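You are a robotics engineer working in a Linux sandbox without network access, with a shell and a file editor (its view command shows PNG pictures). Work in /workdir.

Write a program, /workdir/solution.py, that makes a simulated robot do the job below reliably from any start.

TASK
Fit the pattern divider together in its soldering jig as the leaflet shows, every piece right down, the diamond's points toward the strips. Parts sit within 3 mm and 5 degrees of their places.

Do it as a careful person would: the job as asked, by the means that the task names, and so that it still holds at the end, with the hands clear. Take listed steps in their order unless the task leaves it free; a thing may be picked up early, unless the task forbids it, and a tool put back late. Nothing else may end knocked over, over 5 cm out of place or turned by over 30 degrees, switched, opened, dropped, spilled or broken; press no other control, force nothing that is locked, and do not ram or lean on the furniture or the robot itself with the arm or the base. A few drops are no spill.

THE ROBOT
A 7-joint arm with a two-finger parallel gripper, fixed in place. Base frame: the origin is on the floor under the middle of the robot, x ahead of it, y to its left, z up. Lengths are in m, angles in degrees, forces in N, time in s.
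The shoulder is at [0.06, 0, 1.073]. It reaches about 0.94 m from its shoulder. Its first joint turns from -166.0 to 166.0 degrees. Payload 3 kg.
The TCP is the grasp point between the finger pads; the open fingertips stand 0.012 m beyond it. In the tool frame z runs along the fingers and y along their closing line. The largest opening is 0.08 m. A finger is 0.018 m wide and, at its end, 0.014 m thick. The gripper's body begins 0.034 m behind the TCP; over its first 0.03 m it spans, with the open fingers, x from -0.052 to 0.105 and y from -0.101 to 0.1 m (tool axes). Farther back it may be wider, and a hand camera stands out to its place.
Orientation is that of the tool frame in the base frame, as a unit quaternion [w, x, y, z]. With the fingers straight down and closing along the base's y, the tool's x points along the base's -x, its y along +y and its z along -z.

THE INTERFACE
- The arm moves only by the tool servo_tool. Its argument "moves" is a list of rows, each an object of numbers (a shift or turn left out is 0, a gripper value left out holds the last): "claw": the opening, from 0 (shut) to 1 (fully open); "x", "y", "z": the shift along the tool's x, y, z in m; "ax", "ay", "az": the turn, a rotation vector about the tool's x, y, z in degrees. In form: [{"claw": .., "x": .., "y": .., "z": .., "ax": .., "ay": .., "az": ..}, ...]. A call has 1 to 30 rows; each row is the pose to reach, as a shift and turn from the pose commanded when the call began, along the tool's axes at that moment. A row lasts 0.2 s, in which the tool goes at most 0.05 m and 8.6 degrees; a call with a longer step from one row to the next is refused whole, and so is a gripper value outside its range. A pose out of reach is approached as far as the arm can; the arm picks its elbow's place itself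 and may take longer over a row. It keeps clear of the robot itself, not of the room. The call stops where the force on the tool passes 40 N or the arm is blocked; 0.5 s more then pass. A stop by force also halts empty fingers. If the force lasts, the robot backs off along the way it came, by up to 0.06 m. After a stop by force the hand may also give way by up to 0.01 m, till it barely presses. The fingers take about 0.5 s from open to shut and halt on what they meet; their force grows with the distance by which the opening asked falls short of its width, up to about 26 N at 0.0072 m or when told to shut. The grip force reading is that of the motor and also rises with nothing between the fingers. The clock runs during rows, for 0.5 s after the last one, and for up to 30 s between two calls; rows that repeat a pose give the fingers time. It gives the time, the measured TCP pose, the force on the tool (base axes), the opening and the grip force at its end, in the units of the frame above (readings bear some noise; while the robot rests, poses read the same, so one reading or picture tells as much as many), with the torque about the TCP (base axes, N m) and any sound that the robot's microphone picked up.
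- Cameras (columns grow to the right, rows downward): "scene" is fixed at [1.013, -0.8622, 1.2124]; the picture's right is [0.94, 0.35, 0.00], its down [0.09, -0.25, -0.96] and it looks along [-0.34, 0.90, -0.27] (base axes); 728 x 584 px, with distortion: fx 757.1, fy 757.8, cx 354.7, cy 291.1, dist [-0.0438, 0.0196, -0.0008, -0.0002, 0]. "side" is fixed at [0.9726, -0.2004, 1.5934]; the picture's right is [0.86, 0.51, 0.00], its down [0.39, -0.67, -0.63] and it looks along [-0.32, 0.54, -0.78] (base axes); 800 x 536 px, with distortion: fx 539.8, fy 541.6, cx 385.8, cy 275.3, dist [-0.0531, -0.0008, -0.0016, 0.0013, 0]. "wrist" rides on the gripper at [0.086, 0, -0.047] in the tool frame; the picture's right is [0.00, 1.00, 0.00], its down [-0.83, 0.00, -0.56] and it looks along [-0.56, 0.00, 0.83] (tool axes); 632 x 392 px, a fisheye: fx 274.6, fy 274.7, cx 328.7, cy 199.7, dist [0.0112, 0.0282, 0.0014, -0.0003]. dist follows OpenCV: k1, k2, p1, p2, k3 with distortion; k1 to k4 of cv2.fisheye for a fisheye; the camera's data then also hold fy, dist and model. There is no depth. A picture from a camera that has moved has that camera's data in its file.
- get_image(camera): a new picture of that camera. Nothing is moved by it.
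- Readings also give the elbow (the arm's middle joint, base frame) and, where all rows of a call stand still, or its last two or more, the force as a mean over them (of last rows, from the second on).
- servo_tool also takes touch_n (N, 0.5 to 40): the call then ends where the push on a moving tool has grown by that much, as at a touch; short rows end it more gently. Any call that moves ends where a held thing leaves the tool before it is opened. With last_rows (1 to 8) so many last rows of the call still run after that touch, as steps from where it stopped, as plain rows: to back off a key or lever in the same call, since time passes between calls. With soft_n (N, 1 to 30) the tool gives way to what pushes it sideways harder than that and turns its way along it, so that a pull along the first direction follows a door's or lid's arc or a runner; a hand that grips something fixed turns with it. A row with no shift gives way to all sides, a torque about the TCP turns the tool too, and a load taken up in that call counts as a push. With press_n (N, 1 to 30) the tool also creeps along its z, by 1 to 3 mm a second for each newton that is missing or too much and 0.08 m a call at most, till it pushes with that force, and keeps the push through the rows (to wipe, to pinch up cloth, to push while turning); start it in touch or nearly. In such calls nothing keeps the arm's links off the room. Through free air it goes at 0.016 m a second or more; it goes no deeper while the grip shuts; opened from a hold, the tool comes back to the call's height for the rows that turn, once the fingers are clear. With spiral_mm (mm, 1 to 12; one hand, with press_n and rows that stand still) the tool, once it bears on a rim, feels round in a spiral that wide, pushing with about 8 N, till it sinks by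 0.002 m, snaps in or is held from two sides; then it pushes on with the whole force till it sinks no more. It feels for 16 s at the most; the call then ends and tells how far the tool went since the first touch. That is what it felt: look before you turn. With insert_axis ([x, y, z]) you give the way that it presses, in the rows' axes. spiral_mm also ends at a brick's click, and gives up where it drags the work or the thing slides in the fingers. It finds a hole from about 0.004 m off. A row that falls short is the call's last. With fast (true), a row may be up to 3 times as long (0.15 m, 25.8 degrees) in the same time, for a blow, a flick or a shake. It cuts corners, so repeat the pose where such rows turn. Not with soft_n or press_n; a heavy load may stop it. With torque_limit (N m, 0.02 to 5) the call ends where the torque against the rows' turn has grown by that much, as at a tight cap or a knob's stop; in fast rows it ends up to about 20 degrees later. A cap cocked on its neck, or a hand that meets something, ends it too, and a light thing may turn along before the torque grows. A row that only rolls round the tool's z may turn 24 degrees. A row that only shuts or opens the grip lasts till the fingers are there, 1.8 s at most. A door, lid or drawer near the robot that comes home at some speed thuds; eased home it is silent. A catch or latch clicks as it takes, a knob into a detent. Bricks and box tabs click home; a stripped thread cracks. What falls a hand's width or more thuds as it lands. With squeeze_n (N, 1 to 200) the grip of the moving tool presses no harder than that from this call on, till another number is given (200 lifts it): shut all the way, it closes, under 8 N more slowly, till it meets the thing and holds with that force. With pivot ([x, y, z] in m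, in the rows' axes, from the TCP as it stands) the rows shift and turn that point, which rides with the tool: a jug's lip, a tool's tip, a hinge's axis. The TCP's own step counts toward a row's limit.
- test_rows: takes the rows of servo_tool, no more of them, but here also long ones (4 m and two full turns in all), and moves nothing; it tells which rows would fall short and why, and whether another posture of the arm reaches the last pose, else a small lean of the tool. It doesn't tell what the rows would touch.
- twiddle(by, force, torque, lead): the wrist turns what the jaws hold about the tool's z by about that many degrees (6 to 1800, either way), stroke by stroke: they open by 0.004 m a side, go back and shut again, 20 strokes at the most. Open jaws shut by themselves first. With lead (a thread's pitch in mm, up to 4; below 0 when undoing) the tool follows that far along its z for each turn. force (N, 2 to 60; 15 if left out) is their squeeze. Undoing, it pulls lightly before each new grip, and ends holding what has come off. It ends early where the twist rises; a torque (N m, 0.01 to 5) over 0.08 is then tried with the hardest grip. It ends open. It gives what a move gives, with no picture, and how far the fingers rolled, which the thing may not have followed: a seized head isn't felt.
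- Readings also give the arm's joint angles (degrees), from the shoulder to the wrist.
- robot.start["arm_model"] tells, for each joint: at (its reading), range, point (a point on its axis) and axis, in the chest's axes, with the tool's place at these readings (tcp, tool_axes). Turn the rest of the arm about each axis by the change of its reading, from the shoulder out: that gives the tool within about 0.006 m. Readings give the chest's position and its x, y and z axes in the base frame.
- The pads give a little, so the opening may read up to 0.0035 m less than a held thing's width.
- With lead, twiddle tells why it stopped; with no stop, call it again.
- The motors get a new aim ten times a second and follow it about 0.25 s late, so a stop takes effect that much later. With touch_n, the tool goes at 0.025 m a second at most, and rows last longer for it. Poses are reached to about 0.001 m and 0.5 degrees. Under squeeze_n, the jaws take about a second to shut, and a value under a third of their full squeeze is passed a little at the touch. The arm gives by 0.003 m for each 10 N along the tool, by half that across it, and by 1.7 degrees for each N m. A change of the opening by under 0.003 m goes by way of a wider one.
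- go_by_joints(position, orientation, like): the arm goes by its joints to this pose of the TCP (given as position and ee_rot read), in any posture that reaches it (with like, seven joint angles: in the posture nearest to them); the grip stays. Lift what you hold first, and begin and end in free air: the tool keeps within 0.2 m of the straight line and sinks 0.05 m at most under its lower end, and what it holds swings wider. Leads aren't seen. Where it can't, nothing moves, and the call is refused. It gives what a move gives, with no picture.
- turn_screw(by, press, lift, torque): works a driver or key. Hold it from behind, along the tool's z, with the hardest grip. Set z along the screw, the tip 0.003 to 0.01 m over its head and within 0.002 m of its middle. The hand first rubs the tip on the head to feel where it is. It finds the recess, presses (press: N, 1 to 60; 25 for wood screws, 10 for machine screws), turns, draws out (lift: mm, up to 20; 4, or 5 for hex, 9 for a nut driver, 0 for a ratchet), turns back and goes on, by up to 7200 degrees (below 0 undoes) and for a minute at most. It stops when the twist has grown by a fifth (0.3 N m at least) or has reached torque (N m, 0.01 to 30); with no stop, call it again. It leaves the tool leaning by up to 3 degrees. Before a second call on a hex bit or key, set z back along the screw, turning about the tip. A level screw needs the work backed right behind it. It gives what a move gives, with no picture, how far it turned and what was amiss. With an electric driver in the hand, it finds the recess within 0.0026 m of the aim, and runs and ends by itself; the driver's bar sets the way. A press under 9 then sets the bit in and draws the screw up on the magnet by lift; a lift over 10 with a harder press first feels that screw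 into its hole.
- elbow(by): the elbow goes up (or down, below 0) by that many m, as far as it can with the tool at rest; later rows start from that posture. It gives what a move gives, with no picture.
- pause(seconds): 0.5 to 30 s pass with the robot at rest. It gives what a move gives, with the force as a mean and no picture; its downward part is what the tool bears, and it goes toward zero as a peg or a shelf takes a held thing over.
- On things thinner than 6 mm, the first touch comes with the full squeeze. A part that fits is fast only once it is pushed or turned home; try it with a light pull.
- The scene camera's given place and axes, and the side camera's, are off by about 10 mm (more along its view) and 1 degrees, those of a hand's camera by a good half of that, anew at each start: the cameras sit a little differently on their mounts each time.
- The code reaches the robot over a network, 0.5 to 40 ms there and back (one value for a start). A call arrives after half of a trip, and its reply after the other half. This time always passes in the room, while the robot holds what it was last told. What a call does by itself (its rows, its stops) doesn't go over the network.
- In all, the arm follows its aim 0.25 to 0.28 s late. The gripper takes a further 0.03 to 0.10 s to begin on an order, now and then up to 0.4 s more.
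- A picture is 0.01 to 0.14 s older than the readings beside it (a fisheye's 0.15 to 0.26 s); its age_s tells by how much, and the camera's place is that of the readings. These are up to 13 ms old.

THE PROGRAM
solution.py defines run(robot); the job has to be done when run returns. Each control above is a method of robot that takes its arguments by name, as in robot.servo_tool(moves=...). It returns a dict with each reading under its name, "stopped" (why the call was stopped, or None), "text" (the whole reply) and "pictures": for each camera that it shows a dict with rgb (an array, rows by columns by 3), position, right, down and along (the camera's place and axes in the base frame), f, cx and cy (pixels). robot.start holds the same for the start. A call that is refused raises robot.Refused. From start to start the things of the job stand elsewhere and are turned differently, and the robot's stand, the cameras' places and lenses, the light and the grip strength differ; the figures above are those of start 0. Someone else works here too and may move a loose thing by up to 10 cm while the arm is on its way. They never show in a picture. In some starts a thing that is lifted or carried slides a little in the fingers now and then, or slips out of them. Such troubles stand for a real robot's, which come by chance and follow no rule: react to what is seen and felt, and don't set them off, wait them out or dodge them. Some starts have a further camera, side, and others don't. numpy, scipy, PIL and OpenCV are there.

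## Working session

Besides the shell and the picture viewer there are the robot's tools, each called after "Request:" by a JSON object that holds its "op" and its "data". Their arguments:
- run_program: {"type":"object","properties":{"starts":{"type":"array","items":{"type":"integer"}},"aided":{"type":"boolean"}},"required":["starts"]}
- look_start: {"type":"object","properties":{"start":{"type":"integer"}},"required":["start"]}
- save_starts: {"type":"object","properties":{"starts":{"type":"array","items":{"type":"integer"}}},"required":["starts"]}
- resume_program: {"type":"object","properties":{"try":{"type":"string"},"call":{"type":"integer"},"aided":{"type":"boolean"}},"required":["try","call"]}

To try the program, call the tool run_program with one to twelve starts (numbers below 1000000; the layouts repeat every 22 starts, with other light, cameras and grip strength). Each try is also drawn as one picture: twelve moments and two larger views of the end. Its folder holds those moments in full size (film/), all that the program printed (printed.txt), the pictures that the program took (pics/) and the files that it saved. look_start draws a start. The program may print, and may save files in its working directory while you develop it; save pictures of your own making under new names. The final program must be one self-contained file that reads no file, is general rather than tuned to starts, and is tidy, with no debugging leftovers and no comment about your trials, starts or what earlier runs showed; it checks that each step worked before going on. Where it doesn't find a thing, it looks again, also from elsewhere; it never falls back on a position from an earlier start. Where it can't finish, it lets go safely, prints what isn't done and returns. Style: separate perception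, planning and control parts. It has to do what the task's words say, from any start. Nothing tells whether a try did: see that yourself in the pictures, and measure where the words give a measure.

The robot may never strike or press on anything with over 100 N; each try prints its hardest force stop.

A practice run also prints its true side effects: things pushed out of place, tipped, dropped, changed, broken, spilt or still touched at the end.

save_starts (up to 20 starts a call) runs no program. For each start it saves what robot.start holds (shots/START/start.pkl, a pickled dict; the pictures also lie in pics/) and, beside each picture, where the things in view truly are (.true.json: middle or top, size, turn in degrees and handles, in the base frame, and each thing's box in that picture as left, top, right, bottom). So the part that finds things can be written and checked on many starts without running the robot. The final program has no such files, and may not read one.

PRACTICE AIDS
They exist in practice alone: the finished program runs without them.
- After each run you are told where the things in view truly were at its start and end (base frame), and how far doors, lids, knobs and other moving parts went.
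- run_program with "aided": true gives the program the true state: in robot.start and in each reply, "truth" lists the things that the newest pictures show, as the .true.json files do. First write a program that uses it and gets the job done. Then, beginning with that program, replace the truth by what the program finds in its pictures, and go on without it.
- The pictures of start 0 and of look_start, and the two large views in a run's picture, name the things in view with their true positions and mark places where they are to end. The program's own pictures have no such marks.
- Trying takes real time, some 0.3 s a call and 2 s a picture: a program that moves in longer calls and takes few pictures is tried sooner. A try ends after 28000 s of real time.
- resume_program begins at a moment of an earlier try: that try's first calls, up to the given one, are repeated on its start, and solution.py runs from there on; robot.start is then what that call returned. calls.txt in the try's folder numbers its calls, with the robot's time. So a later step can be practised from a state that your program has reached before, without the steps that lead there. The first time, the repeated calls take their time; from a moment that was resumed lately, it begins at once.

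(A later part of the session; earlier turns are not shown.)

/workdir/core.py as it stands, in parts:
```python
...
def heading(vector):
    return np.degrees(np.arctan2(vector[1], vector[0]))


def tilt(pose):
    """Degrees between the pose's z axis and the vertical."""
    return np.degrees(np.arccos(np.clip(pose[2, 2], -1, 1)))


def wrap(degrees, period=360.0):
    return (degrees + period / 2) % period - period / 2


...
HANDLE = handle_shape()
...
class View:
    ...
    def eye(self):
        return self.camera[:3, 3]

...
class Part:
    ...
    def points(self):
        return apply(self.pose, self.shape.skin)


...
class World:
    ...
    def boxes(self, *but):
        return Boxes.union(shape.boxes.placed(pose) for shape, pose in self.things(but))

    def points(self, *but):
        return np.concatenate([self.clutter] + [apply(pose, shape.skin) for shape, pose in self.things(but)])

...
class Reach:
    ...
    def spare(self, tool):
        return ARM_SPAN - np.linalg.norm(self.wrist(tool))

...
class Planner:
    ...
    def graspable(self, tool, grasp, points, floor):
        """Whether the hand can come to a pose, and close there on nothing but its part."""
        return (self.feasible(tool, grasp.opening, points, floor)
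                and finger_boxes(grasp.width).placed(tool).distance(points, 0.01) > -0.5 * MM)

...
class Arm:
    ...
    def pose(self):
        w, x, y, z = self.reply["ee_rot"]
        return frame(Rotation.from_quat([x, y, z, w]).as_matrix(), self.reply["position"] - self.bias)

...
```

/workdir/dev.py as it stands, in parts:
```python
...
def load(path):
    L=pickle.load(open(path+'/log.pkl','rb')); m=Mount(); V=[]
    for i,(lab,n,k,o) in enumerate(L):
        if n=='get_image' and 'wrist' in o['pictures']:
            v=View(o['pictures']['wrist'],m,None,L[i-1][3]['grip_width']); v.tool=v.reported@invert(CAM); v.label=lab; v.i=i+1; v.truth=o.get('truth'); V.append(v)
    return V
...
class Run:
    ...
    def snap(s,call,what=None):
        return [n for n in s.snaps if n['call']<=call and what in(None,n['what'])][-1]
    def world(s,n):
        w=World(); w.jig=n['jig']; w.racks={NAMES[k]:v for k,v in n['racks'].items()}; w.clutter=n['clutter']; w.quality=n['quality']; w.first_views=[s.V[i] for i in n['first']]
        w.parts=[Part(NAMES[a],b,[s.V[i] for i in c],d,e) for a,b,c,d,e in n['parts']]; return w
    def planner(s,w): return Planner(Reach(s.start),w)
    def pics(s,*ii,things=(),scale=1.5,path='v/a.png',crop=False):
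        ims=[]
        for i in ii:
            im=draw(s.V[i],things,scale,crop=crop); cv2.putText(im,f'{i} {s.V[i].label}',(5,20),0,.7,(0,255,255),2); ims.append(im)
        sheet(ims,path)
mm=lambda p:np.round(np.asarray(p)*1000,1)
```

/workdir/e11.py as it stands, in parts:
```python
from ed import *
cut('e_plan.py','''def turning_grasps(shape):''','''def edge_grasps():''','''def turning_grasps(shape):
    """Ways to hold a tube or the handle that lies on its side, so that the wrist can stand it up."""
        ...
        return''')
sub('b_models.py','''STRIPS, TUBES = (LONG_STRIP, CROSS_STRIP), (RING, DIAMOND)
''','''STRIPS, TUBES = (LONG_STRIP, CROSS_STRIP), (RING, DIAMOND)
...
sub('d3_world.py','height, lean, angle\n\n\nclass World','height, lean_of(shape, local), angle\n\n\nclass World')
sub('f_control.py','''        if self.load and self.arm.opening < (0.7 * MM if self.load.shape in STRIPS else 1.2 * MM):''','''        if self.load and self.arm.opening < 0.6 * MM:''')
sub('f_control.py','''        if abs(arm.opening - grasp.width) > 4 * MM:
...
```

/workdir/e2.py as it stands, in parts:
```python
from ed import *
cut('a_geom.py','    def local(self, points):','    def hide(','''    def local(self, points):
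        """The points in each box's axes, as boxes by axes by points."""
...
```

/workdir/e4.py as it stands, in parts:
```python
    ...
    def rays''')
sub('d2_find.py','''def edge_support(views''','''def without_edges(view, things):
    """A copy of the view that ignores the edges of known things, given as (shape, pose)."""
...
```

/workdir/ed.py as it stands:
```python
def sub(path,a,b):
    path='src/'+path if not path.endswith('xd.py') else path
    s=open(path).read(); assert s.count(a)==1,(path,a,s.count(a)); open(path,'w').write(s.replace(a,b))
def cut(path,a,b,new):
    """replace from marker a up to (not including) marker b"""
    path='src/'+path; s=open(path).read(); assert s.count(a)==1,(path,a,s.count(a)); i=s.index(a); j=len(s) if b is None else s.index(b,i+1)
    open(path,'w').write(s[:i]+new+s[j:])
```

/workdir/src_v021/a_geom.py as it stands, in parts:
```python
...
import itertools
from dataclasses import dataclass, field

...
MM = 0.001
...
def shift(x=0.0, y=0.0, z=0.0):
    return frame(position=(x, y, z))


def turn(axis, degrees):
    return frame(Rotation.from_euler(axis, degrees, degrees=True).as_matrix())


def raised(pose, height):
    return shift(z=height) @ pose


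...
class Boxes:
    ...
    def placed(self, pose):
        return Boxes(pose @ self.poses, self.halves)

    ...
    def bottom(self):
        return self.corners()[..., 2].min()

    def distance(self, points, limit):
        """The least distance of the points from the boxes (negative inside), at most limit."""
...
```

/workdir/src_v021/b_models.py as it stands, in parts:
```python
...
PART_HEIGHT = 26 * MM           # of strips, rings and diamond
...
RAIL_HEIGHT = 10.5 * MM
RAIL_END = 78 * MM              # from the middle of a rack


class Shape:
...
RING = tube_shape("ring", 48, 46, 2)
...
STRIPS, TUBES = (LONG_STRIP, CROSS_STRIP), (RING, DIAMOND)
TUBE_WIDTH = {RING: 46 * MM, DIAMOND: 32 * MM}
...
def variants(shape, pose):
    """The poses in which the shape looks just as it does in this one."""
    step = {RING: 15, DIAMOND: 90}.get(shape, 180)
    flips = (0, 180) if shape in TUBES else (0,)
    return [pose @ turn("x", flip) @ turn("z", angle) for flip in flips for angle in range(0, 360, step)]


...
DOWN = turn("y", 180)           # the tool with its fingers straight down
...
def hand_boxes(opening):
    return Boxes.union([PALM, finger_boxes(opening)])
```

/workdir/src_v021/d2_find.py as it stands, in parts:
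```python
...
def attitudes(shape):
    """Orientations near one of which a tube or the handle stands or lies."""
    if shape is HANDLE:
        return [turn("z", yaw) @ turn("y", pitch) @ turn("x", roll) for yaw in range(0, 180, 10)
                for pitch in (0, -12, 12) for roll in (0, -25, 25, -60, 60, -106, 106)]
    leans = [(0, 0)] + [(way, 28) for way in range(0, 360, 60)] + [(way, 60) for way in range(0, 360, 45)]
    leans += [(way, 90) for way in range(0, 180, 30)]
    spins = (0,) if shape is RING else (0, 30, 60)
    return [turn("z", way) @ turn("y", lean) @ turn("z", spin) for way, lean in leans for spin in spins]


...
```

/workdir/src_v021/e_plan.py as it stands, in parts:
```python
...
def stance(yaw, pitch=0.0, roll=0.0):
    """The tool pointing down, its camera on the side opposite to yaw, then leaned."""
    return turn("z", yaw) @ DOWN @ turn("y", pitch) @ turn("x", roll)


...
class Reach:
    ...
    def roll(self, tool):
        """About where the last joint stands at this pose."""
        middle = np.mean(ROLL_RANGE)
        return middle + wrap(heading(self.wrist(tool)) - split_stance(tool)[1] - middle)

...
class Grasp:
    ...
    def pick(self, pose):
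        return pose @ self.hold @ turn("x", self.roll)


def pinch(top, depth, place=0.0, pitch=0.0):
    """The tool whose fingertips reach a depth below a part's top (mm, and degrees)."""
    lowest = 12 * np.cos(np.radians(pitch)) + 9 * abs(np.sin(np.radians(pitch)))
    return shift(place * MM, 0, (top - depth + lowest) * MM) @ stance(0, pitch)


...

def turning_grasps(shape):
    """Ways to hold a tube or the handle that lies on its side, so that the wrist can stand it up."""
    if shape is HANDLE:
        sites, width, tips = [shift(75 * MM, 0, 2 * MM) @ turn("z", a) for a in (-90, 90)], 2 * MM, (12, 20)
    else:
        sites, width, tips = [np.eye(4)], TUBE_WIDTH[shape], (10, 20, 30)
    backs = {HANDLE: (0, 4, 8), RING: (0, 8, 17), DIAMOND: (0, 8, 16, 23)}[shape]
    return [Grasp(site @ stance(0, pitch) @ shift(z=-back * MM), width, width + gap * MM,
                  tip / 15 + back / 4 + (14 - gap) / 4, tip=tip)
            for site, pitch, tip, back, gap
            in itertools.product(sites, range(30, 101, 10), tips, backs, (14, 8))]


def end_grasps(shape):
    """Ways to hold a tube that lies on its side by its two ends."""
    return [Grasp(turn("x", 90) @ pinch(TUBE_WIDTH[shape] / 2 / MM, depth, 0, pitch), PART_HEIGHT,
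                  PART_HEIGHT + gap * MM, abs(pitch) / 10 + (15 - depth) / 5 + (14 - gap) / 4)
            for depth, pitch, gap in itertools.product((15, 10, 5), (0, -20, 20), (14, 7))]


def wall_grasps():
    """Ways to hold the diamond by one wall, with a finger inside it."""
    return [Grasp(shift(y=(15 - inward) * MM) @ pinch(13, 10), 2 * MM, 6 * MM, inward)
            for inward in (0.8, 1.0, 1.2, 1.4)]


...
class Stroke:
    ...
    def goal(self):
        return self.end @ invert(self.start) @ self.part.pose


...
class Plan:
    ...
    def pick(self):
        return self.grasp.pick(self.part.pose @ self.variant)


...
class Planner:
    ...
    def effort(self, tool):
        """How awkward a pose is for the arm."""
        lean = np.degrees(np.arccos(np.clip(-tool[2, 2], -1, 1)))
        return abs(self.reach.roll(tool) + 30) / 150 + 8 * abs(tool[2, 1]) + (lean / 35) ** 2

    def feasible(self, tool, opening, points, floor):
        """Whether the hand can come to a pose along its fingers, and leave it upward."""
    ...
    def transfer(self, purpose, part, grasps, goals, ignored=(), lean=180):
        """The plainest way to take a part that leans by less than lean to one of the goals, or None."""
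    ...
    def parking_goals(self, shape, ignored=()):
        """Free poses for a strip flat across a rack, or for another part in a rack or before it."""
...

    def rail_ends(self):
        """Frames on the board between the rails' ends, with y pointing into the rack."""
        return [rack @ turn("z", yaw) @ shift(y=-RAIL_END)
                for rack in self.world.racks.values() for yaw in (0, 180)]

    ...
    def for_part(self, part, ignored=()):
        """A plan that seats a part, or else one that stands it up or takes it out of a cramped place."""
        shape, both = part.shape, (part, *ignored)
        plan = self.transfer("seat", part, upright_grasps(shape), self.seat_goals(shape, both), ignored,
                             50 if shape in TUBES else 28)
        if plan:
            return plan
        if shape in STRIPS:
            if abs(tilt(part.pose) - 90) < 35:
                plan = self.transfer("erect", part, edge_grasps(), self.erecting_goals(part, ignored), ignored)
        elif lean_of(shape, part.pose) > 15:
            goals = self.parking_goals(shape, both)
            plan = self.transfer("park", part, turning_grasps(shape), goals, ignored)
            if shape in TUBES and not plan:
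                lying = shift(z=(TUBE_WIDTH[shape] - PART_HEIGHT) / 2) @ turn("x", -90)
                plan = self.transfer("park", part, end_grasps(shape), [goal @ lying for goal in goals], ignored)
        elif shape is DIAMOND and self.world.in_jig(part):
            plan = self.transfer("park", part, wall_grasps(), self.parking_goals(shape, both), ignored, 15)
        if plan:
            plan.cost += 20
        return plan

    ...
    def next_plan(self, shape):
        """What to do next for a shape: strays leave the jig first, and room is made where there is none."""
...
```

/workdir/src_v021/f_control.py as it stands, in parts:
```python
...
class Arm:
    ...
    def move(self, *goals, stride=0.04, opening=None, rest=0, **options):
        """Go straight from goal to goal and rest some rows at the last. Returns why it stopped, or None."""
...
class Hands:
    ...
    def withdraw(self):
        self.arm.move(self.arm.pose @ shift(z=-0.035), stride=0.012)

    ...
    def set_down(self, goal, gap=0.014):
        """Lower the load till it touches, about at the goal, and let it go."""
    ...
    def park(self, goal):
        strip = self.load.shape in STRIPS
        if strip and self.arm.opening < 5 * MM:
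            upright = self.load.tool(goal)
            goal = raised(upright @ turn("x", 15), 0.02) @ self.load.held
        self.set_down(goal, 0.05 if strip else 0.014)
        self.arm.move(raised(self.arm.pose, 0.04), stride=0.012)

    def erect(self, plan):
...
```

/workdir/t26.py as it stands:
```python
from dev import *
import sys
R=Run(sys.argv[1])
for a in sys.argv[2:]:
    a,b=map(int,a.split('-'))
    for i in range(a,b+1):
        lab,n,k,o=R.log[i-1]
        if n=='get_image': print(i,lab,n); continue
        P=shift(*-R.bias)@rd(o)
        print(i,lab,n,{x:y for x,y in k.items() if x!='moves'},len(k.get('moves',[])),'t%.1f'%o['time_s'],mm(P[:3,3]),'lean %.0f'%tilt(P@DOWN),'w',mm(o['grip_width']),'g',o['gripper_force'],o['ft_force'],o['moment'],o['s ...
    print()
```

```bash
cd /workdir && python3 - <<'E'
from dev import *
R=Run('021_start20'); n=R.snap(418,'plan'); w=R.world(n); P=R.planner(w)
h=[p for p in w.parts if p.shape is HANDLE][0]
print(h.pose, tilt(h.pose), heading(h.pose[:3,0]), h.points[:,2].min(), w.ground, P.reach.shoulder)
print([v.i for v in h.views], [i for i in R.V if i>410])
R.pics(*[i for i in R.V if i>418][:4],things=[(HANDLE,h.pose)])
E
```

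```text
[[ 0.665  0.189  0.722  0.918]
 [ 0.747 -0.171 -0.643  0.112]
 [ 0.002  0.967 -0.255  0.757]
 [ 0.     0.     0.     1.   ]] 104.78065002944487 48.3115761333836 0.7400874790587215 0.7491493505074802 [0.06  0.    1.073]
[15, 12, 9, 24] [412, 415, 418, 422, 425, 428, 431, 434, 437, 440, 443, 446, 449, 452, 455, 459, 462, 465, 468]
```

View /workdir/runs/022_start20/pics/000_scene.png

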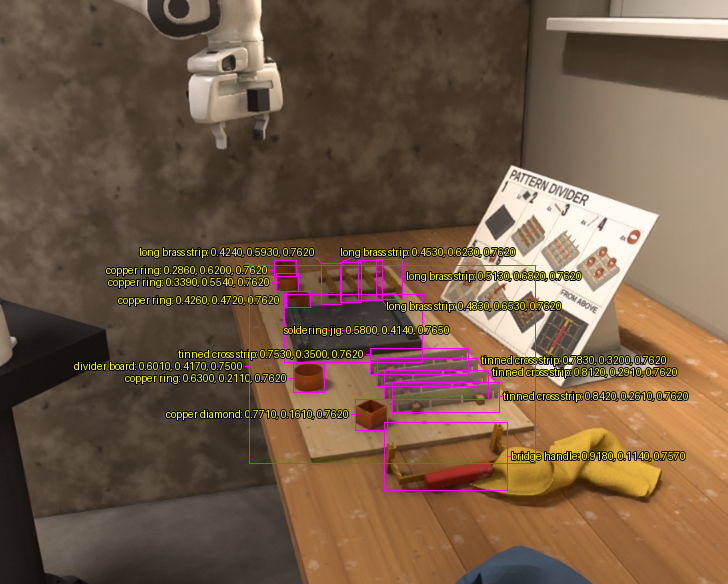

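View /workdir/v/a.png

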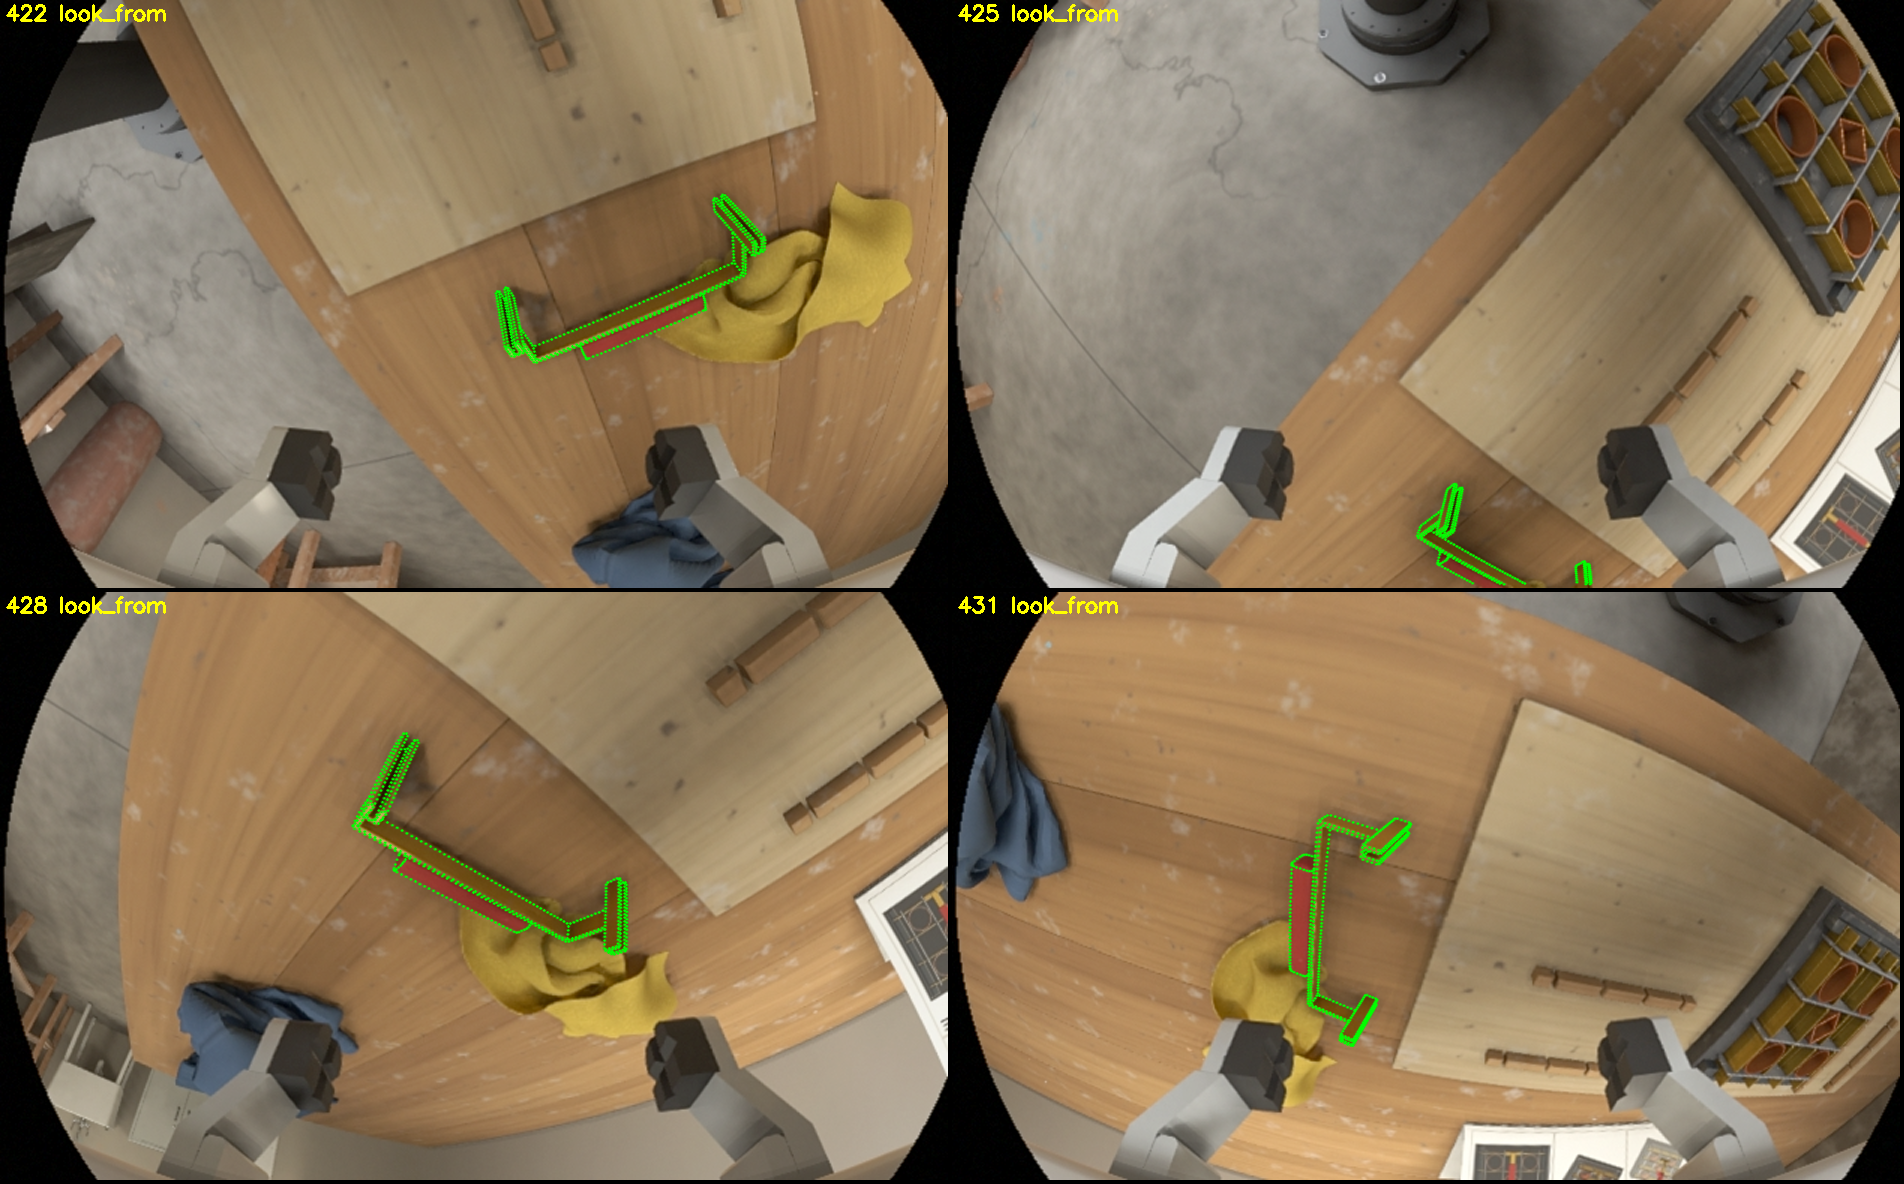

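```bash
cd /workdir && ls shots | tr '\n' ' '; python3 - <<'E'
import json,glob,numpy as np
for s in sorted(map(int,[p.split('/')[1] for p in glob.glob('shots/*')])):
    T={}
    for f in glob.glob(f'shots/{s}/pics/*.true.json'):
        d=json.load(open(f)); d=d if isinstance(d,list) else d.get('things',d)
        for t in d: T[(t['name'],tuple(np.round(t.get('centre',t.get('top',[0,0,0])),3)))]=t
    out=[]
    for (n,c),t in T.items():
        if n in('copper ring','copper diamond','bridge handle'):
            r=np.hypot(c[0]-.06,c[1])
            if t.get('tilt',0)>8 or r>.8: out.append(f"{n.split()[1]} r{r:.2f} tilt{t.get('tilt',0):.0f}")
    print(s,len(glob.glob(f'shots/{s}/pics/*.true.json')),out,[n for n,c in T if not any(k in n for k in('ring','diamond','handle','strip','jig','board'))])
E
```

```text
0 1 10 11 12 13 14 15 16 17 18 19 2 20 21 3 4 5 6 7 8 9 0 3 ['ring r0.55 tilt21', 'ring r0.51 tilt14', 'ring r0.50 tilt12', 'ring r0.57 tilt19'] []
1 3 ['ring r0.46 tilt15', 'ring r0.50 tilt15'] []
2 3 ['ring r0.47 tilt13', 'diamond r0.58 tilt20'] []
3 3 [] []
4 3 ['ring r0.46 tilt14', 'ring r0.45 tilt12', 'handle r0.83 tilt0'] []
5 3 ['ring r0.59 tilt14', 'ring r0.51 tilt15'] []
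6 3 ['ring r0.51 tilt14', 'ring r0.55 tilt15'] []
7 3 ['ring r0.46 tilt12', 'ring r0.51 tilt14', 'diamond r0.55 tilt15'] []
8 3 ['ring r0.45 tilt14', 'handle r0.84 tilt0'] []
9 3 ['ring r0.53 tilt19', 'ring r0.45 tilt16', 'handle r0.80 tilt0'] []
10 3 ['ring r0.57 tilt13', 'ring r0.49 tilt17', 'handle r0.82 tilt3'] []
11 3 ['ring r0.46 tilt16', 'diamond r0.66 tilt18', 'handle r0.84 tilt3'] []
12 3 ['handle r0.82 tilt0'] []
13 3 ['ring r0.62 tilt15', 'handle r0.88 tilt3'] []
14 3 ['handle r0.82 tilt0'] []
15 3 ['diamond r0.56 tilt19'] []
16 3 [] []
17 3 [] []
18 3 ['ring r0.47 tilt22', 'ring r0.57 tilt19', 'diamond r0.69 tilt21', 'handle r0.84 tilt0'] []
19 3 ['ring r0.58 tilt12'] []
20 3 ['handle r0.87 tilt105'] []
21 3 [] []
```

Request:
{"op": "save_starts", "data": {"starts": [42,64,35,37,22,23]}}

```text
shots/42: start.pkl, pics/000_scene.true.json, pics/000_wrist.true.json, pics/000_side.true.json
shots/64: start.pkl, pics/000_scene.true.json, pics/000_wrist.true.json, pics/000_side.true.json
shots/35: start.pkl, pics/000_scene.true.json, pics/000_wrist.true.json, pics/000_side.true.json
shots/37: start.pkl, pics/000_scene.true.json, pics/000_wrist.true.json, pics/000_side.true.json
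shots/22: start.pkl, pics/000_scene.true.json, pics/000_wrist.true.json, pics/000_side.true.json
shots/23: start.pkl, pics/000_scene.true.json, pics/000_wrist.true.json, pics/000_side.true.json
```

```bash
cd /workdir && python3 - <<'E'
import json,glob,numpy as np
for s in (20,42,64,13,35,0,22):
    T={}
    for f in glob.glob(f'shots/{s}/pics/*.true.json'):
        d=json.load(open(f)); d=d if isinstance(d,list) else d.get('things',d)
        for t in d: T[(t['name'],tuple(np.round(t.get('centre',t.get('top',[0,0,0])),3)))]=t
    print(s,[(n.split()[1],[float(x) for x in c],round(t.get('tilt',0))) for (n,c),t in sorted(T.items()) if n in('copper diamond','bridge handle','soldering jig')])
E
```

```text
20 [('handle', [0.918, 0.114, 0.757], 105), ('diamond', [0.771, 0.161, 0.762], 0), ('jig', [0.58, 0.414, 0.765], 0)]
42 [('handle', [0.918, 0.114, 0.757], 105), ('diamond', [0.771, 0.161, 0.762], 0), ('jig', [0.58, 0.414, 0.765], 0)]
64 [('handle', [0.918, 0.114, 0.757], 105), ('diamond', [0.771, 0.161, 0.762], 0), ('jig', [0.58, 0.414, 0.765], 0)]
13 [('handle', [0.906, 0.254, 0.776], 3), ('diamond', [0.753, 0.173, 0.762], 0), ('jig', [0.608, 0.424, 0.765], 0)]
35 [('handle', [0.906, 0.254, 0.776], 3), ('diamond', [0.753, 0.173, 0.762], 0), ('jig', [0.608, 0.424, 0.765], 0)]
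0 [('handle', [0.85, 0.064, 0.776], 3), ('diamond', [0.742, 0.141, 0.762], 0), ('jig', [0.614, 0.395, 0.765], 0)]
22 [('handle', [0.85, 0.064, 0.776], 3), ('diamond', [0.742, 0.141, 0.762], 0), ('jig', [0.614, 0.395, 0.765], 0)]
```

```bash
cd /workdir && cat ed.py && cat > e12.py <<'E'
from ed import *
cut('e_plan.py','def turning_grasps(shape):','def wall_grasps():','''def side_grasps(shape, pitches, tips=(0,)):
    """Ways to hold a tube across its middle, or the handle by the end of a foot, from one side."""
    if shape is HANDLE:
        sites = [shift(75 * MM, 0, -26 * MM) @ turn("z", yaw) @ shift(14 * MM) for yaw in (-90, 90)]
        width, backs = 8 * MM, (0, 3, 6)
    else:
        sites, width, backs = [np.eye(4)], TUBE_WIDTH[shape], (0, 8, 17) if shape is RING else (0, 8, 16, 23)
    return [Grasp(site @ stance(0, pitch) @ shift(z=-back * MM), width, width + gap * MM,
                  tip / 15 + back / 4 + (14 - gap) / 4, tip=tip)
            for site, pitch, tip, back, gap in itertools.product(sites, pitches, tips, backs, (14, 8))]


def turning_grasps(shape):
    """Ways to hold a tube or the handle that lies on its side, so that the wrist can stand it up."""
    if shape is HANDLE:
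        return side_grasps(shape, range(50, 81, 10), (10, 18))
    return side_grasps(shape, range(30, 101, 10), (10, 20, 30))


def lying_grasps(shape):
    """Ways to hold a tube or the handle that lies on its side and is to be put down so."""
    if shape is HANDLE:
        grasps = side_grasps(shape, range(90, 141, 10))
    else:
        grasps = [Grasp(turn("x", 90) @ pinch(TUBE_WIDTH[shape] / 2 / MM, depth, 0, pitch), PART_HEIGHT,
                        PART_HEIGHT + gap * MM, abs(pitch) / 10 + (15 - depth) / 5 + (14 - gap) / 4)
                  for depth, pitch, gap in itertools.product((15, 10, 5), (0, -20, 20), (14, 7))]
    return grasps + [replace(grasp, hold=grasp.hold @ turn("z", 180)) for grasp in grasps]


''')
sub('a_geom.py','from dataclasses import dataclass, field','from dataclasses import dataclass, field, replace')
sub('e_plan.py','''            goals = self.parking_goals(shape, both)
            plan = self.transfer("park", part, turning_grasps(shape), goals, ignored)
            if shape in TUBES and not plan:
                lying = shift(z=(TUBE_WIDTH[shape] - PART_HEIGHT) / 2) @ turn("x", -90)
                plan = self.transfer("park", part, end_grasps(shape), [goal @ lying for goal in goals], ignored)
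''','''            plan = (self.transfer("park", part, turning_grasps(shape), self.parking_goals(shape, both), ignored)
                    or self.transfer("park", part, lying_grasps(shape), self.lying_goals(shape, both), ignored))
''')
sub('e_plan.py','''    def rail_ends(self):''','''    def lying_goals(self, shape, ignored):
        """Free poses in which a tube or the handle lies on its side, where the hand can then stand it up."""
        world, angle = self.world, HANDLE_REST if shape is HANDLE else 90
        poses = [goal @ turn("x", side * angle) for goal in self.parking_goals(shape, ignored) for side in (-1, 1)]
        poses = [raised(pose, world.ground - shape.boxes.placed(pose).bottom()) for pose in poses]
        points, grasp = world.points(*ignored), side_grasps(shape, [65])[0]
        holds = [variant @ grasp.hold for variant in variants(shape, np.eye(4))]
        return [pose for pose in poses if any(
            self.feasible(tool, grasp.opening, points, world.ground) and self.effort(tool) < 2.8
            for tool in pose @ np.array(holds))]

    def rail_ends(self):''')
sub('b_models.py','''RAIL_END = 78 * MM              # from the middle of a rack
''','''RAIL_END = 78 * MM              # from the middle of a rack
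HANDLE_REST = 105               # degrees by which the handle is rolled when it lies on its side
''')
sub('d2_find.py','(0, -25, 25, -60, 60, -106, 106)','(0, -25, 25, -60, 60, -HANDLE_REST, HANDLE_REST)')
sub('f_control.py','''        self.set_down(goal, 0.05 if strip else 0.014)
        self.arm.move(raised(self.arm.pose, 0.04), stride=0.012)
''','''        self.set_down(goal, 0.05 if strip else 0.014)
        self.withdraw()
''')
E
python3 e12.py && ./build.sh && python3 - <<'E'
from dev import *
for g in turning_grasps(HANDLE)+lying_grasps(HANDLE):
    d=hand_boxes(g.opening).placed(g.hold).distance(HANDLE.skin,.02)
    if d<.003: print('tight',mm(g.hold[:3,3]),round(tilt(g.hold@DOWN)),g.opening,mm(d))
R=Run('021_start20'); n=R.snap(418,'plan'); w=R.world(n); P=R.planner(w)
for k in range(3):
    t=time.time(); r=P.next_plan(HANDLE)
    print(r and (r.purpose,mm(r.part.place),mm(r.goal[:3,3]),round(tilt(r.goal)),np.round(r.goal[:3,2],2),round(r.cost,1),mm(r.grasp.hold[:3,3]),'pitch',round(tilt(r.grasp.hold@DOWN)),'picklean',round(tilt(r.pick@DOWN)),round(P.reach.roll(r.pick)),'putlean',round(tilt(r.goal@r.grasp.hold@DOWN)),round(P.reach.roll(r.goal@r.grasp.hold))),round(time.time()-t,1))
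    if not r: break
    r.part.pose=r.goal if not r.grasp.tip else shift(*r.goal[:2,3],.78)@turn('z',heading(r.goal[:3,0]))
E
```

```text
def sub(path,a,b):
    path='src/'+path if not path.endswith('xd.py') else path
    s=open(path).read(); assert s.count(a)==1,(path,a,s.count(a)); open(path,'w').write(s.replace(a,b))
def cut(path,a,b,new):
    """replace from marker a up to (not including) marker b"""
    path='src/'+path; s=open(path).read(); assert s.count(a)==1,(path,a,s.count(a)); i=s.index(a); j=len(s) if b is None else s.index(b,i+1)
    open(path,'w').write(s[:i]+new+s[j:])
None 0.9
```

```bash
cd /workdir && python3 - <<'E'
from dev import *
R=Run('021_start20'); n=R.snap(418,'plan'); w=R.world(n); P=R.planner(w)
h=[p for p in w.parts if p.shape is HANDLE][0]
print(len(P.parking_goals(HANDLE,[h])),len(P.lying_goals(HANDLE,[h])))
pts=w.points(h)
print(mm(w.clutter[np.linalg.norm(w.clutter-h.place,axis=1)<.2]))
for g in lying_grasps(HANDLE):
  if g.cost==0:
    for v in variants(HANDLE,np.eye(4)):
        t=g.pick(h.pose@v)
        if t[2,2]<-.45: print(mm(t[:3,3]),round(tilt(g.hold@DOWN)),round(tilt(t@DOWN)),'spare',mm(P.reach.spare(t)),mm(P.reach.spare(raised(t,.07))),round(P.reach.roll(t)),P.graspable(t,g,pts,.74),mm(hand_boxes(g.opening).placed(t).bottom()))
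E
```

```text
48 0
[]
[852.4  70.6 777.1] 90 15 spare -31.2 -27.0 -136 False 763.2
[852.4  70.6 777.1] 100 5 spare -5.4 -0.6 -134 False 764.4
[852.4  70.6 777.1] 110 5 spare 17.7 23.8 -132 True 764.3
[852.4  70.6 777.1] 120 15 spare 37.4 45.2 -131 True 763.2
[852.4  70.6 777.1] 130 25 spare 53.2 63.2 -129 True 762.4
[852.4  70.6 777.1] 140 35 spare 64.8 77.2 -128 True 762.1
[952.2 182.7 777.4] 90 15 spare -141.1 -137.3 -129 False 763.5
[952.2 182.7 777.4] 100 5 spare -118.4 -114.2 -128 False 764.6
[952.2 182.7 777.4] 110 5 spare -98.0 -92.8 -126 False 764.6
[952.2 182.7 777.4] 120 15 spare -80.4 -74.0 -124 False 763.4
[952.2 182.7 777.4] 130 25 spare -66.2 -58.1 -123 False 762.7
[952.2 182.7 777.4] 140 35 spare -55.6 -45.5 -122 False 762.4
[852.4  70.6 777.1] 90 15 spare -31.2 -27.0 44 False 763.2
[852.4  70.6 777.1] 100 5 spare -5.4 -0.6 46 False 764.4
[852.4  70.6 777.1] 110 5 spare 17.7 23.8 48 True 764.3
[852.4  70.6 777.1] 120 15 spare 37.4 45.2 49 True 763.2
[852.4  70.6 777.1] 130 25 spare 53.2 63.2 51 True 760.2
[852.4  70.6 777.1] 140 35 spare 64.8 77.2 52 True 740.3
[952.2 182.7 777.4] 90 15 spare -141.1 -137.3 51 False 763.5
[952.2 182.7 777.4] 100 5 spare -118.4 -114.2 52 False 764.6
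[952.2 182.7 777.4] 110 5 spare -98.0 -92.8 54 False 764.6
[952.2 182.7 777.4] 120 15 spare -80.4 -74.0 56 False 763.4
[952.2 182.7 777.4] 130 25 spare -66.2 -58.1 57 False 760.4
[952.2 182.7 777.4] 140 35 spare -55.6 -45.5 58 False 740.6
```

```bash
cd /workdir && python3 - <<'E'
from dev import *
R=Run('021_start20'); n=R.snap(418,'plan'); w=R.world(n); P=R.planner(w)
h=[p for p in w.parts if p.shape is HANDLE][0]
G=P.parking_goals(HANDLE,[h]); pts=w.points(h); g=side_grasps(HANDLE,[65])[0]
print({(tuple(mm(x[:2,3]).round().tolist()),round(wrap(heading(x[:3,0]),180))) for x in G})
for goal in G[:48:4]:
  for side in(-1,1):
    p=goal@turn('x',side*105); p=raised(p,w.ground-HANDLE.boxes.placed(p).bottom())
    for v in variants(HANDLE,np.eye(4)):
        t=p@v@g.hold
        if t[2,2]<0: print(mm(t[:3,3]),round(tilt(t@DOWN)),mm(P.reach.spare(t)),round(P.reach.roll(t)),round(P.effort(t),1),P.feasible(t,g.opening,pts,w.ground),mm(hand_boxes(g.opening).placed(t).bottom()), np.round(t[2,:3],2))
E
```

```text
{((742.0, 163.0), -45), ((327.0, 580.0), -75), ((468.0, 636.0), 45), ((370.0, 537.0), 45), ((830.0, 273.0), 45), ((742.0, 163.0), -15), ((327.0, 580.0), -45), ((437.0, 605.0), -45), ((500.0, 668.0), 45), ((699.0, 205.0), -75), ((327.0, 580.0), -15), ((798.0, 304.0), 45), ((699.0, 205.0), -45), ((468.0, 636.0), -45), ((370.0, 537.0), -45), ((766.0, 336.0), 45), ((830.0, 273.0), -45), ((699.0, 205.0), -15), ((437.0, 605.0), 45), ((500.0, 668.0), -45), ((412.0, 495.0), 15), ((742.0, 163.0), -75), ((327.0, 580.0), 75), ((798.0, 304.0), -45)}
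[729.8 266.6 786.2] 40 11.0 -123 1.9 False 740.2 [-0.64 -0.   -0.77]
[866.2 342.3 786.2] 40 -41.5 75 2.0 False 740.2 [-0.64  0.   -0.77]
[697.9 298.4 786.2] 40 34.4 -120 1.9 False 740.2 [-0.64 -0.   -0.77]
[834.4 374.1 786.2] 40 -31.5 78 2.0 False 740.2 [-0.64  0.   -0.77]
[898.  310.5 786.2] 40 -53.9 72 2.0 False 740.2 [-0.64  0.   -0.77]
[761.6 234.8 786.2] 40 -14.3 -126 1.9 False 740.2 [-0.64 -0.   -0.77]
[765.9 165.3 786.2] 40 -3.2 128 2.4 False 740.2 [-0.64 -0.   -0.77]
[632.1 245.5 786.2] 40 230.2 -60 1.5 False 740.2 [-0.64  0.   -0.77]
[740.2  85.  786.2] 40 -34.3 -186 2.3 False 740.2 [-0.64 -0.   -0.77]
[742.8 241.  786.2] 40 163.5 5 1.5 False 740.2 [-0.64  0.   -0.77]
[703.6 231.2 786.2] 40 196.7 -28 1.3 False 740.2 [-0.64  0.   -0.77]
[779.4  94.8 786.2] 40 -47.1 -211 2.5 False 740.2 [-0.64 -0.   -0.77]
[506.3 568.2 786.2] 40 -71.5 -174 2.3 False 740.2 [-0.64  0.   -0.77]
[430.6 704.6 786.2] 40 92.9 19 1.6 False 740.2 [-0.64 -0.   -0.77]
[538.1 600.  786.2] 40 -116.2 -175 2.3 False 740.2 [-0.64  0.   -0.77]
[462.4 736.5 786.2] 40 51.7 18 1.6 False 740.2 [-0.64 -0.   -0.77]
[474.5 536.4 786.2] 40 -26.9 -174 2.3 False 740.2 [-0.64  0.   -0.77]
[398.8 672.8 786.2] 40 133.5 20 1.6 False 740.2 [-0.64 -0.   -0.77]
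[437.7 575.2 786.2] 40 68.3 112 2.3 False 740.2 [-0.64  0.   -0.77]
[301.3 499.5 786.2] 40 262.2 -83 1.7 False 740.2 [-0.64 -0.   -0.77]
[364.9 511.6 786.2] 40 57.9 -169 2.2 False 740.2 [-0.64  0.   -0.77]
[289.2 648.  786.2] 40 193.4 28 1.7 False 740.2 [-0.64 -0.   -0.77]
[289.2 648.  786.2] 40 193.4 28 1.7 False 740.2 [-0.64 -0.   -0.77]
[364.9 511.6 786.2] 40 57.9 -169 2.2 False 740.2 [-0.64  0.   -0.77]
```

```bash
cd /workdir && python3 - <<'E'
from ed import *
sub('e_plan.py','side_grasps(shape, range(50, 81, 10), (10, 18))','side_grasps(shape, range(55, 81, 5), (12, 20))')
sub('e_plan.py','side_grasps(shape, [65])[0]','side_grasps(shape, [70])[0]')
E
./build.sh && cat > t35.py <<'E'
from dev import *
R=Run('021_start20'); n=R.snap(418,'plan'); w=R.world(n); P=R.planner(w)
for k in range(3):
    t=time.time(); r=P.next_plan(HANDLE)
    print(r and (r.purpose,mm(r.part.place),mm(r.goal[:3,3]),round(tilt(r.goal)),np.round(r.goal[:3,2],2),round(r.cost,1),mm(r.grasp.hold[:3,3]),'pitch',round(tilt(r.grasp.hold@DOWN)),'picklean',round(tilt(r.pick@DOWN)),round(P.reach.roll(r.pick)),'putlean',round(tilt(r.goal@r.grasp.hold@DOWN)),round(P.reach.roll(r.goal@r.grasp.hold))),round(time.time()-t,1))
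    if not r: break
    r.part.pose=r.goal if not r.grasp.tip else shift(*r.goal[:2,3],.78)@turn('z',heading(r.goal[:3,0]))
E
python3 t35.py
```

```text
('park', array([918.4, 112.3, 757.1]), array([699. , 205.4, 765.9]), 105, array([ 0.93,  0.25, -0.26]), np.float64(20.7), array([ 75., -14., -26.]), 'pitch', 110, 'picklean', 5, 48, 'putlean', 5, -4) 0.4
('park', array([699. , 205.4, 765.9]), array([739.4, 155.2, 786.1]), 20, array([-0.09, -0.33,  0.94]), np.float64(25.5), array([ 75., -14., -26.]), 'pitch', 70, 'picklean', 35, -183, 'putlean', 50, -45) 1.6
('seat', array([739.4, 155.2, 780. ]), array([580.2, 413.3, 817.1]), 0, array([-0., -0.,  1.]), np.float64(0.8), array([ 0.,  0., 24.]), 'pitch', 0, 'picklean', 0, 28, 'putlean', 0, -94) 0.1
```

```bash
cd /workdir && sed -i 's/self.effort(tool) < 2.8/self.effort(tool) < 1.7/' src/e_plan.py && ./build.sh && python3 t35.py && python3 mkres.py 021_start20 418 plan | cut -c1-100 && ./build.sh xd.py xr.py
```

```text
('park', array([918.4, 112.3, 757.1]), array([741.5, 163. , 765.9]), 105, array([-0.68, -0.68, -0.26]), np.float64(20.8), array([ 75., -14., -26.]), 'pitch', 110, 'picklean', 5, -132, 'putlean', 5, -25) 0.4
('park', array([741.5, 163. , 765.9]), array([739.4, 155.2, 786.1]), 20, array([-0.09, -0.33,  0.94]), np.float64(24.5), array([ 75., -14., -26.]), 'pitch', 70, 'picklean', 35, -28, 'putlean', 50, -45) 1.4
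('seat', array([739.4, 155.2, 780. ]), array([580.2, 413.3, 817.1]), 0, array([-0., -0.,  1.]), np.float64(0.8), array([ 0.,  0., 24.]), 'pitch', 0, 'picklean', 0, 28, 'putlean', 0, -94) 0.1
snapshot at 418 plan [('handle', [918.4, 112.3, 757.1]), ('long strip', [630.5, 358.0, 782.1]), ('lo
```

Request:
{"op": "resume_program", "data": {"try": "021_start20", "call": 418}}

```text
start 20: the program ran to its end; ended at 756 s after 108 calls; force stops 0; side effects: none; picture: runs/024_start20/film.png
truly, at the start (base frame, m): soldering jig middle [0.58, 0.414, 0.765], turned -138.0 degrees; long brass strip middle [0.513, 0.682, 0.762], turned -45.0 degrees; tinned cross strip middle [0.753, 0.35, 0.762], turned 45.0 degrees; copper ring middle [0.286, 0.62, 0.762], turned -35.0 degrees; long brass strip middle [0.483, 0.653, 0.762], turned -45.0 degrees; tinned cross strip middle [0.783, 0.32, 0.762], turned 45.0 degrees; copper ring middle [0.339, 0.554, 0.762], turned -53.0 degrees; long brass strip middle [0.453, 0.623, 0.762], turned -45.0 degrees; tinned cross strip middle [0.812, 0.291, 0.762], turned 45.0 degrees; copper ring middle [0.426, 0.472, 0.762], turned -45.0 degrees; long brass strip middle [0.424, 0.593, 0.762], turned -45.0 degrees; tinned cross strip middle [0.842, 0.261, 0.762], turned 45.0 degrees; copper ring middle [0.63, 0.211, 0.762], turned -168.0 degrees; copper diamond middle [0.771, 0.161, 0.762], turned -13.0 degrees; bridge handle middle [0.918, 0.114, 0.757], turned 137.0 degrees; divider board middle [0.601, 0.417, 0.75], turned -45.0 degrees
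truly, at the end (base frame, m): soldering jig middle [0.58, 0.414, 0.765], turned -138.0 degrees; long brass strip middle [0.529, 0.47, 0.782], turned -138.0 degrees; tinned cross strip middle [0.636, 0.465, 0.782], turned 132.0 degrees; copper ring middle [0.576, 0.344, 0.782], turned -82.0 degrees; long brass strip middle [0.563, 0.433, 0.782], turned -138.0 degrees; tinned cross strip middle [0.598, 0.431, 0.782], turned 132.0 degrees; copper ring middle [0.65, 0.41, 0.782], turned -86.0 degrees; long brass strip middle [0.597, 0.396, 0.782], turned -138.0 degrees; tinned cross strip middle [0.561, 0.397, 0.782], turned 132.0 degrees; copper ring middle [0.51, 0.418, 0.782], turned -64.0 degrees; long brass strip middle [0.63, 0.359, 0.782], turned -138.0 degrees; tinned cross strip middle [0.524, 0.364, 0.782], turned 132.0 degrees; copper ring middle [0.582, 0.485, 0.782], turned -141.0 degrees; copper diamond middle [0.579, 0.415, 0.782], turned -2.0 degrees; bridge handle middle [0.579, 0.415, 0.817], turned 42.0 degrees; divider board middle [0.601, 0.417, 0.75], turned -45.0 degrees
The divider is fitted together.
```

```bash
cd /workdir; cat runs/024_start20/log.txt | cut -c1-190; python3 t26.py 024_start20 18-62 | grep -v -E "look_from|get_image" | cut -c1-200
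```

```text
3 survey q 0.71 jig [580.2 413.3 749.1] 42.3 bias [-0.4  1.   0. ] mount [ 2.   0.4  2.5 -0.6 -0.6  0.6] clutter 39 813.5 0s
15 update [580.2 413.3 749.1] missing [] 1.0s
15 next_plan park handle [918.4 112.3 757.1] tilt 105 cost 20.8 hold [ 75. -14. -26.] lean 110 roll 0 j7 -132 0.3s
18 confirm True handle [917.6 113.2 756.2] 0.90 0.86 0.81 1548 
22 take w 7.9
27 feel set_down 3 T [-2.6  0.4  6.7] [ 0.6 -1.1  0.5] [ 9.  0. -1.]
41 adopt handle [738.  162.6 765.7] tilt 105 1.01 0.95 0.70
41 update [741.5 163.  765.9] missing [] 1.1s
41 next_plan park handle [738.  162.6 765.7] tilt 105 cost 24.5 hold [ 75. -14. -26.] lean 70 roll 0 j7 -27 1.2s
44 confirm True handle [738.  162.6 765.6] 0.96 0.92 0.73 5704 
48 take w 8.0
53 feel set_down 3 T [-1.   1.   8.1] [-0.5  0.2 -0.4] [-1. 10.  0.]
68 adopt handle [742.8 173.  780. ] tilt 0 1.07 1.01 0.75
68 update [739.4 155.2 786.1] missing [] 1.1s
68 next_plan seat handle [742.8 173.  780. ] tilt 0 cost 0.9 hold [ 0.  0. 24.] lean 0 roll 0 j7 29 0.1s
71 confirm True handle [742.9 173.  780. ] 1.06 0.99 0.73 3955 
75 take w 17.7
79 in_hand [ 0.1  0.3  0.7  0.1 -0.2 -0. ]
79 play [-0.5 -0.3 -0. ]
83 feel insert 1.5 T [2.  0.1 2.5] [-0.5  0.8 -0.7] [-5. -7. -3.]
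86 in_hand [ 0.1  0.2 -0.3  0.1  0.2 -0. ]
86 play [-0.5 -0.  -0. ]
91 feel insert 6 T [-0.2 -0.   2.8] [ 1.2 -0.1  0. ] [5. 5. 5.]
106 update [580.2 413.3 749.1] missing [] 1.2s
19 take servo_tool {} 3 t628.7 [852.4  70.3 800.9] lean 4 w 21.9 g 0.1 [-0.3, 0.5, -0.7] [0.01, -0.02, 0.0] None 
20 take servo_tool {'touch_n': 5} 5 t630.2 [853.7  72.8 782.3] lean 4 w 21.9 g 0.2 [0.0, -0.4, 0.8] [-0.01, 0.01, 0.01] None 
21 take servo_tool {'touch_n': 5} 4 t631.5 [851.7  69.8 776.9] lean 4 w 21.9 g 0.1 [-0.2, 0.2, 0.1] [0.02, -0.01, 0.01] None 
22 take servo_tool {'squeeze_n': 200} 3 t632.9 [851.7  69.8 777. ] lean 4 w 7.9 g 43.4 [-0.6, 0.3, 0.0] [-0.02, 0.01, -0.01] None 
23 set_down servo_tool {} 3 t634.0 [850.1  70.6 806.5] lean 4 w 7.9 g 44.2 [0.2, -0.4, -2.4] [-0.03, 0.09, 0.01] None 
24 set_down servo_tool {} 14 t637.5 [706.  228.9 806.3] lean 5 w 7.9 g 44.1 [0.0, -0.2, -1.5] [0.1, 0.03, -0.03] None 
25 set_down servo_tool {} 1 t638.2 [703.3 231.5 806.7] lean 5 w 7.9 g 43.7 [-0.2, 0.0, -1.0] [0.09, 0.04, -0.03] None 
26 set_down servo_tool {'touch_n': 3} 4 t639.5 [703.  231.6 791. ] lean 5 w 7.9 g 43.7 [0.1, 0.3, -1.8] [0.08, 0.03, 0.02] None 
27 set_down servo_tool {'touch_n': 3} 12 t641.6 [700.6 231.3 785.9] lean 5 w 7.9 g 44.2 [0.6, -1.1, 0.5] [0.09, 0.0, -0.01] stopped in row 8: the force on the tool changed by as much as was asked; the
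28 set_down servo_tool {'squeeze_n': 200} 3 t642.9 [700.6 231.3 785.9] lean 5 w 22.1 g 0.1 [-0.3, 0.6, 0.2] [0.0, 0.01, 0.04] None 
29 park servo_tool {} 3 t644.0 [704.2 233.3 822.8] lean 5 w 22.1 g 0.1 [-0.1, -0.2, -0.7] [-0.02, 0.03, 0.02] None 
42 approach servo_tool {} 7 t664.0 [681.6 213.3 825.6] lean 35 w 21.8 g 0.1 [0.1, 1.0, 0.3] [0.01, -0.01, 0.02] None 
43 approach pause {'seconds': 0.6} 0 t665.1 [681.5 213.7 825.5] lean 35 w 21.8 g 0.0 [1.0, -0.5, 0.1] [0.0, 0.0, 0.02] None 
45 take servo_tool {} 3 t666.4 [691.5 219.9 805. ] lean 35 w 21.8 g 0.0 [0.0, -0.4, 0.6] [0.0, 0.02, -0.01] None 
46 take servo_tool {'touch_n': 5} 5 t667.9 [696.9 228.5 791.8] lean 35 w 21.8 g 0.0 [-0.5, 0.1, 0.3] [0.01, -0.01, 0.0] None 
47 take servo_tool {'touch_n': 5} 4 t669.2 [701.4 231.1 784.9] lean 35 w 21.8 g 0.1 [0.4, 0.1, -0.6] [0.01, -0.01, 0.03] None 
48 take servo_tool {'squeeze_n': 200} 3 t670.6 [701.4 231.1 784.9] lean 35 w 8.0 g 44.1 [0.2, 0.1, -0.2] [-0.01, 0.05, -0.02] None 
49 set_down servo_tool {} 2 t671.6 [701.3 230.9 806.1] lean 35 w 8.0 g 43.8 [-0.2, -0.4, -0.9] [0.15, 0.05, -0.01] None 
50 set_down servo_tool {} 13 t674.7 [672.7 195.9 804.5] lean 50 w 8.0 g 44.4 [0.4, 0.1, -1.3] [0.05, 0.12, 0.0] None 
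51 set_down servo_tool {} 2 t675.6 [672.8 194.8 783.6] lean 50 w 8.0 g 43.8 [-0.2, -0.8, -0.6] [0.03, 0.08, -0.05] None 
52 set_down servo_tool {'touch_n': 3} 4 t676.9 [671.9 195.7 770.5] lean 49 w 8.0 g 43.8 [0.0, 0.2, -0.9] [0.06, 0.12, 0.02] None 
53 set_down servo_tool {'touch_n': 3} 13 t678.9 [671.4 196.2 766.3] lean 50 w 8.0 g 44.6 [-0.5, 0.2, -0.4] [-0.01, 0.1, 0.0] stopped in row 7: the force on the tool changed by as much as was asked; th
54 set_down servo_tool {'squeeze_n': 200} 3 t680.4 [671.4 196.2 766.3] lean 50 w 22.0 g 0.0 [-0.1, -0.3, 1.0] [-0.03, -0.01, 0.02] None 
55 park servo_tool {} 3 t681.5 [679.  220.5 789.8] lean 50 w 22.0 g 0.1 [0.1, -0.3, 0.5] [0.03, 0.03, -0.02] None 
```

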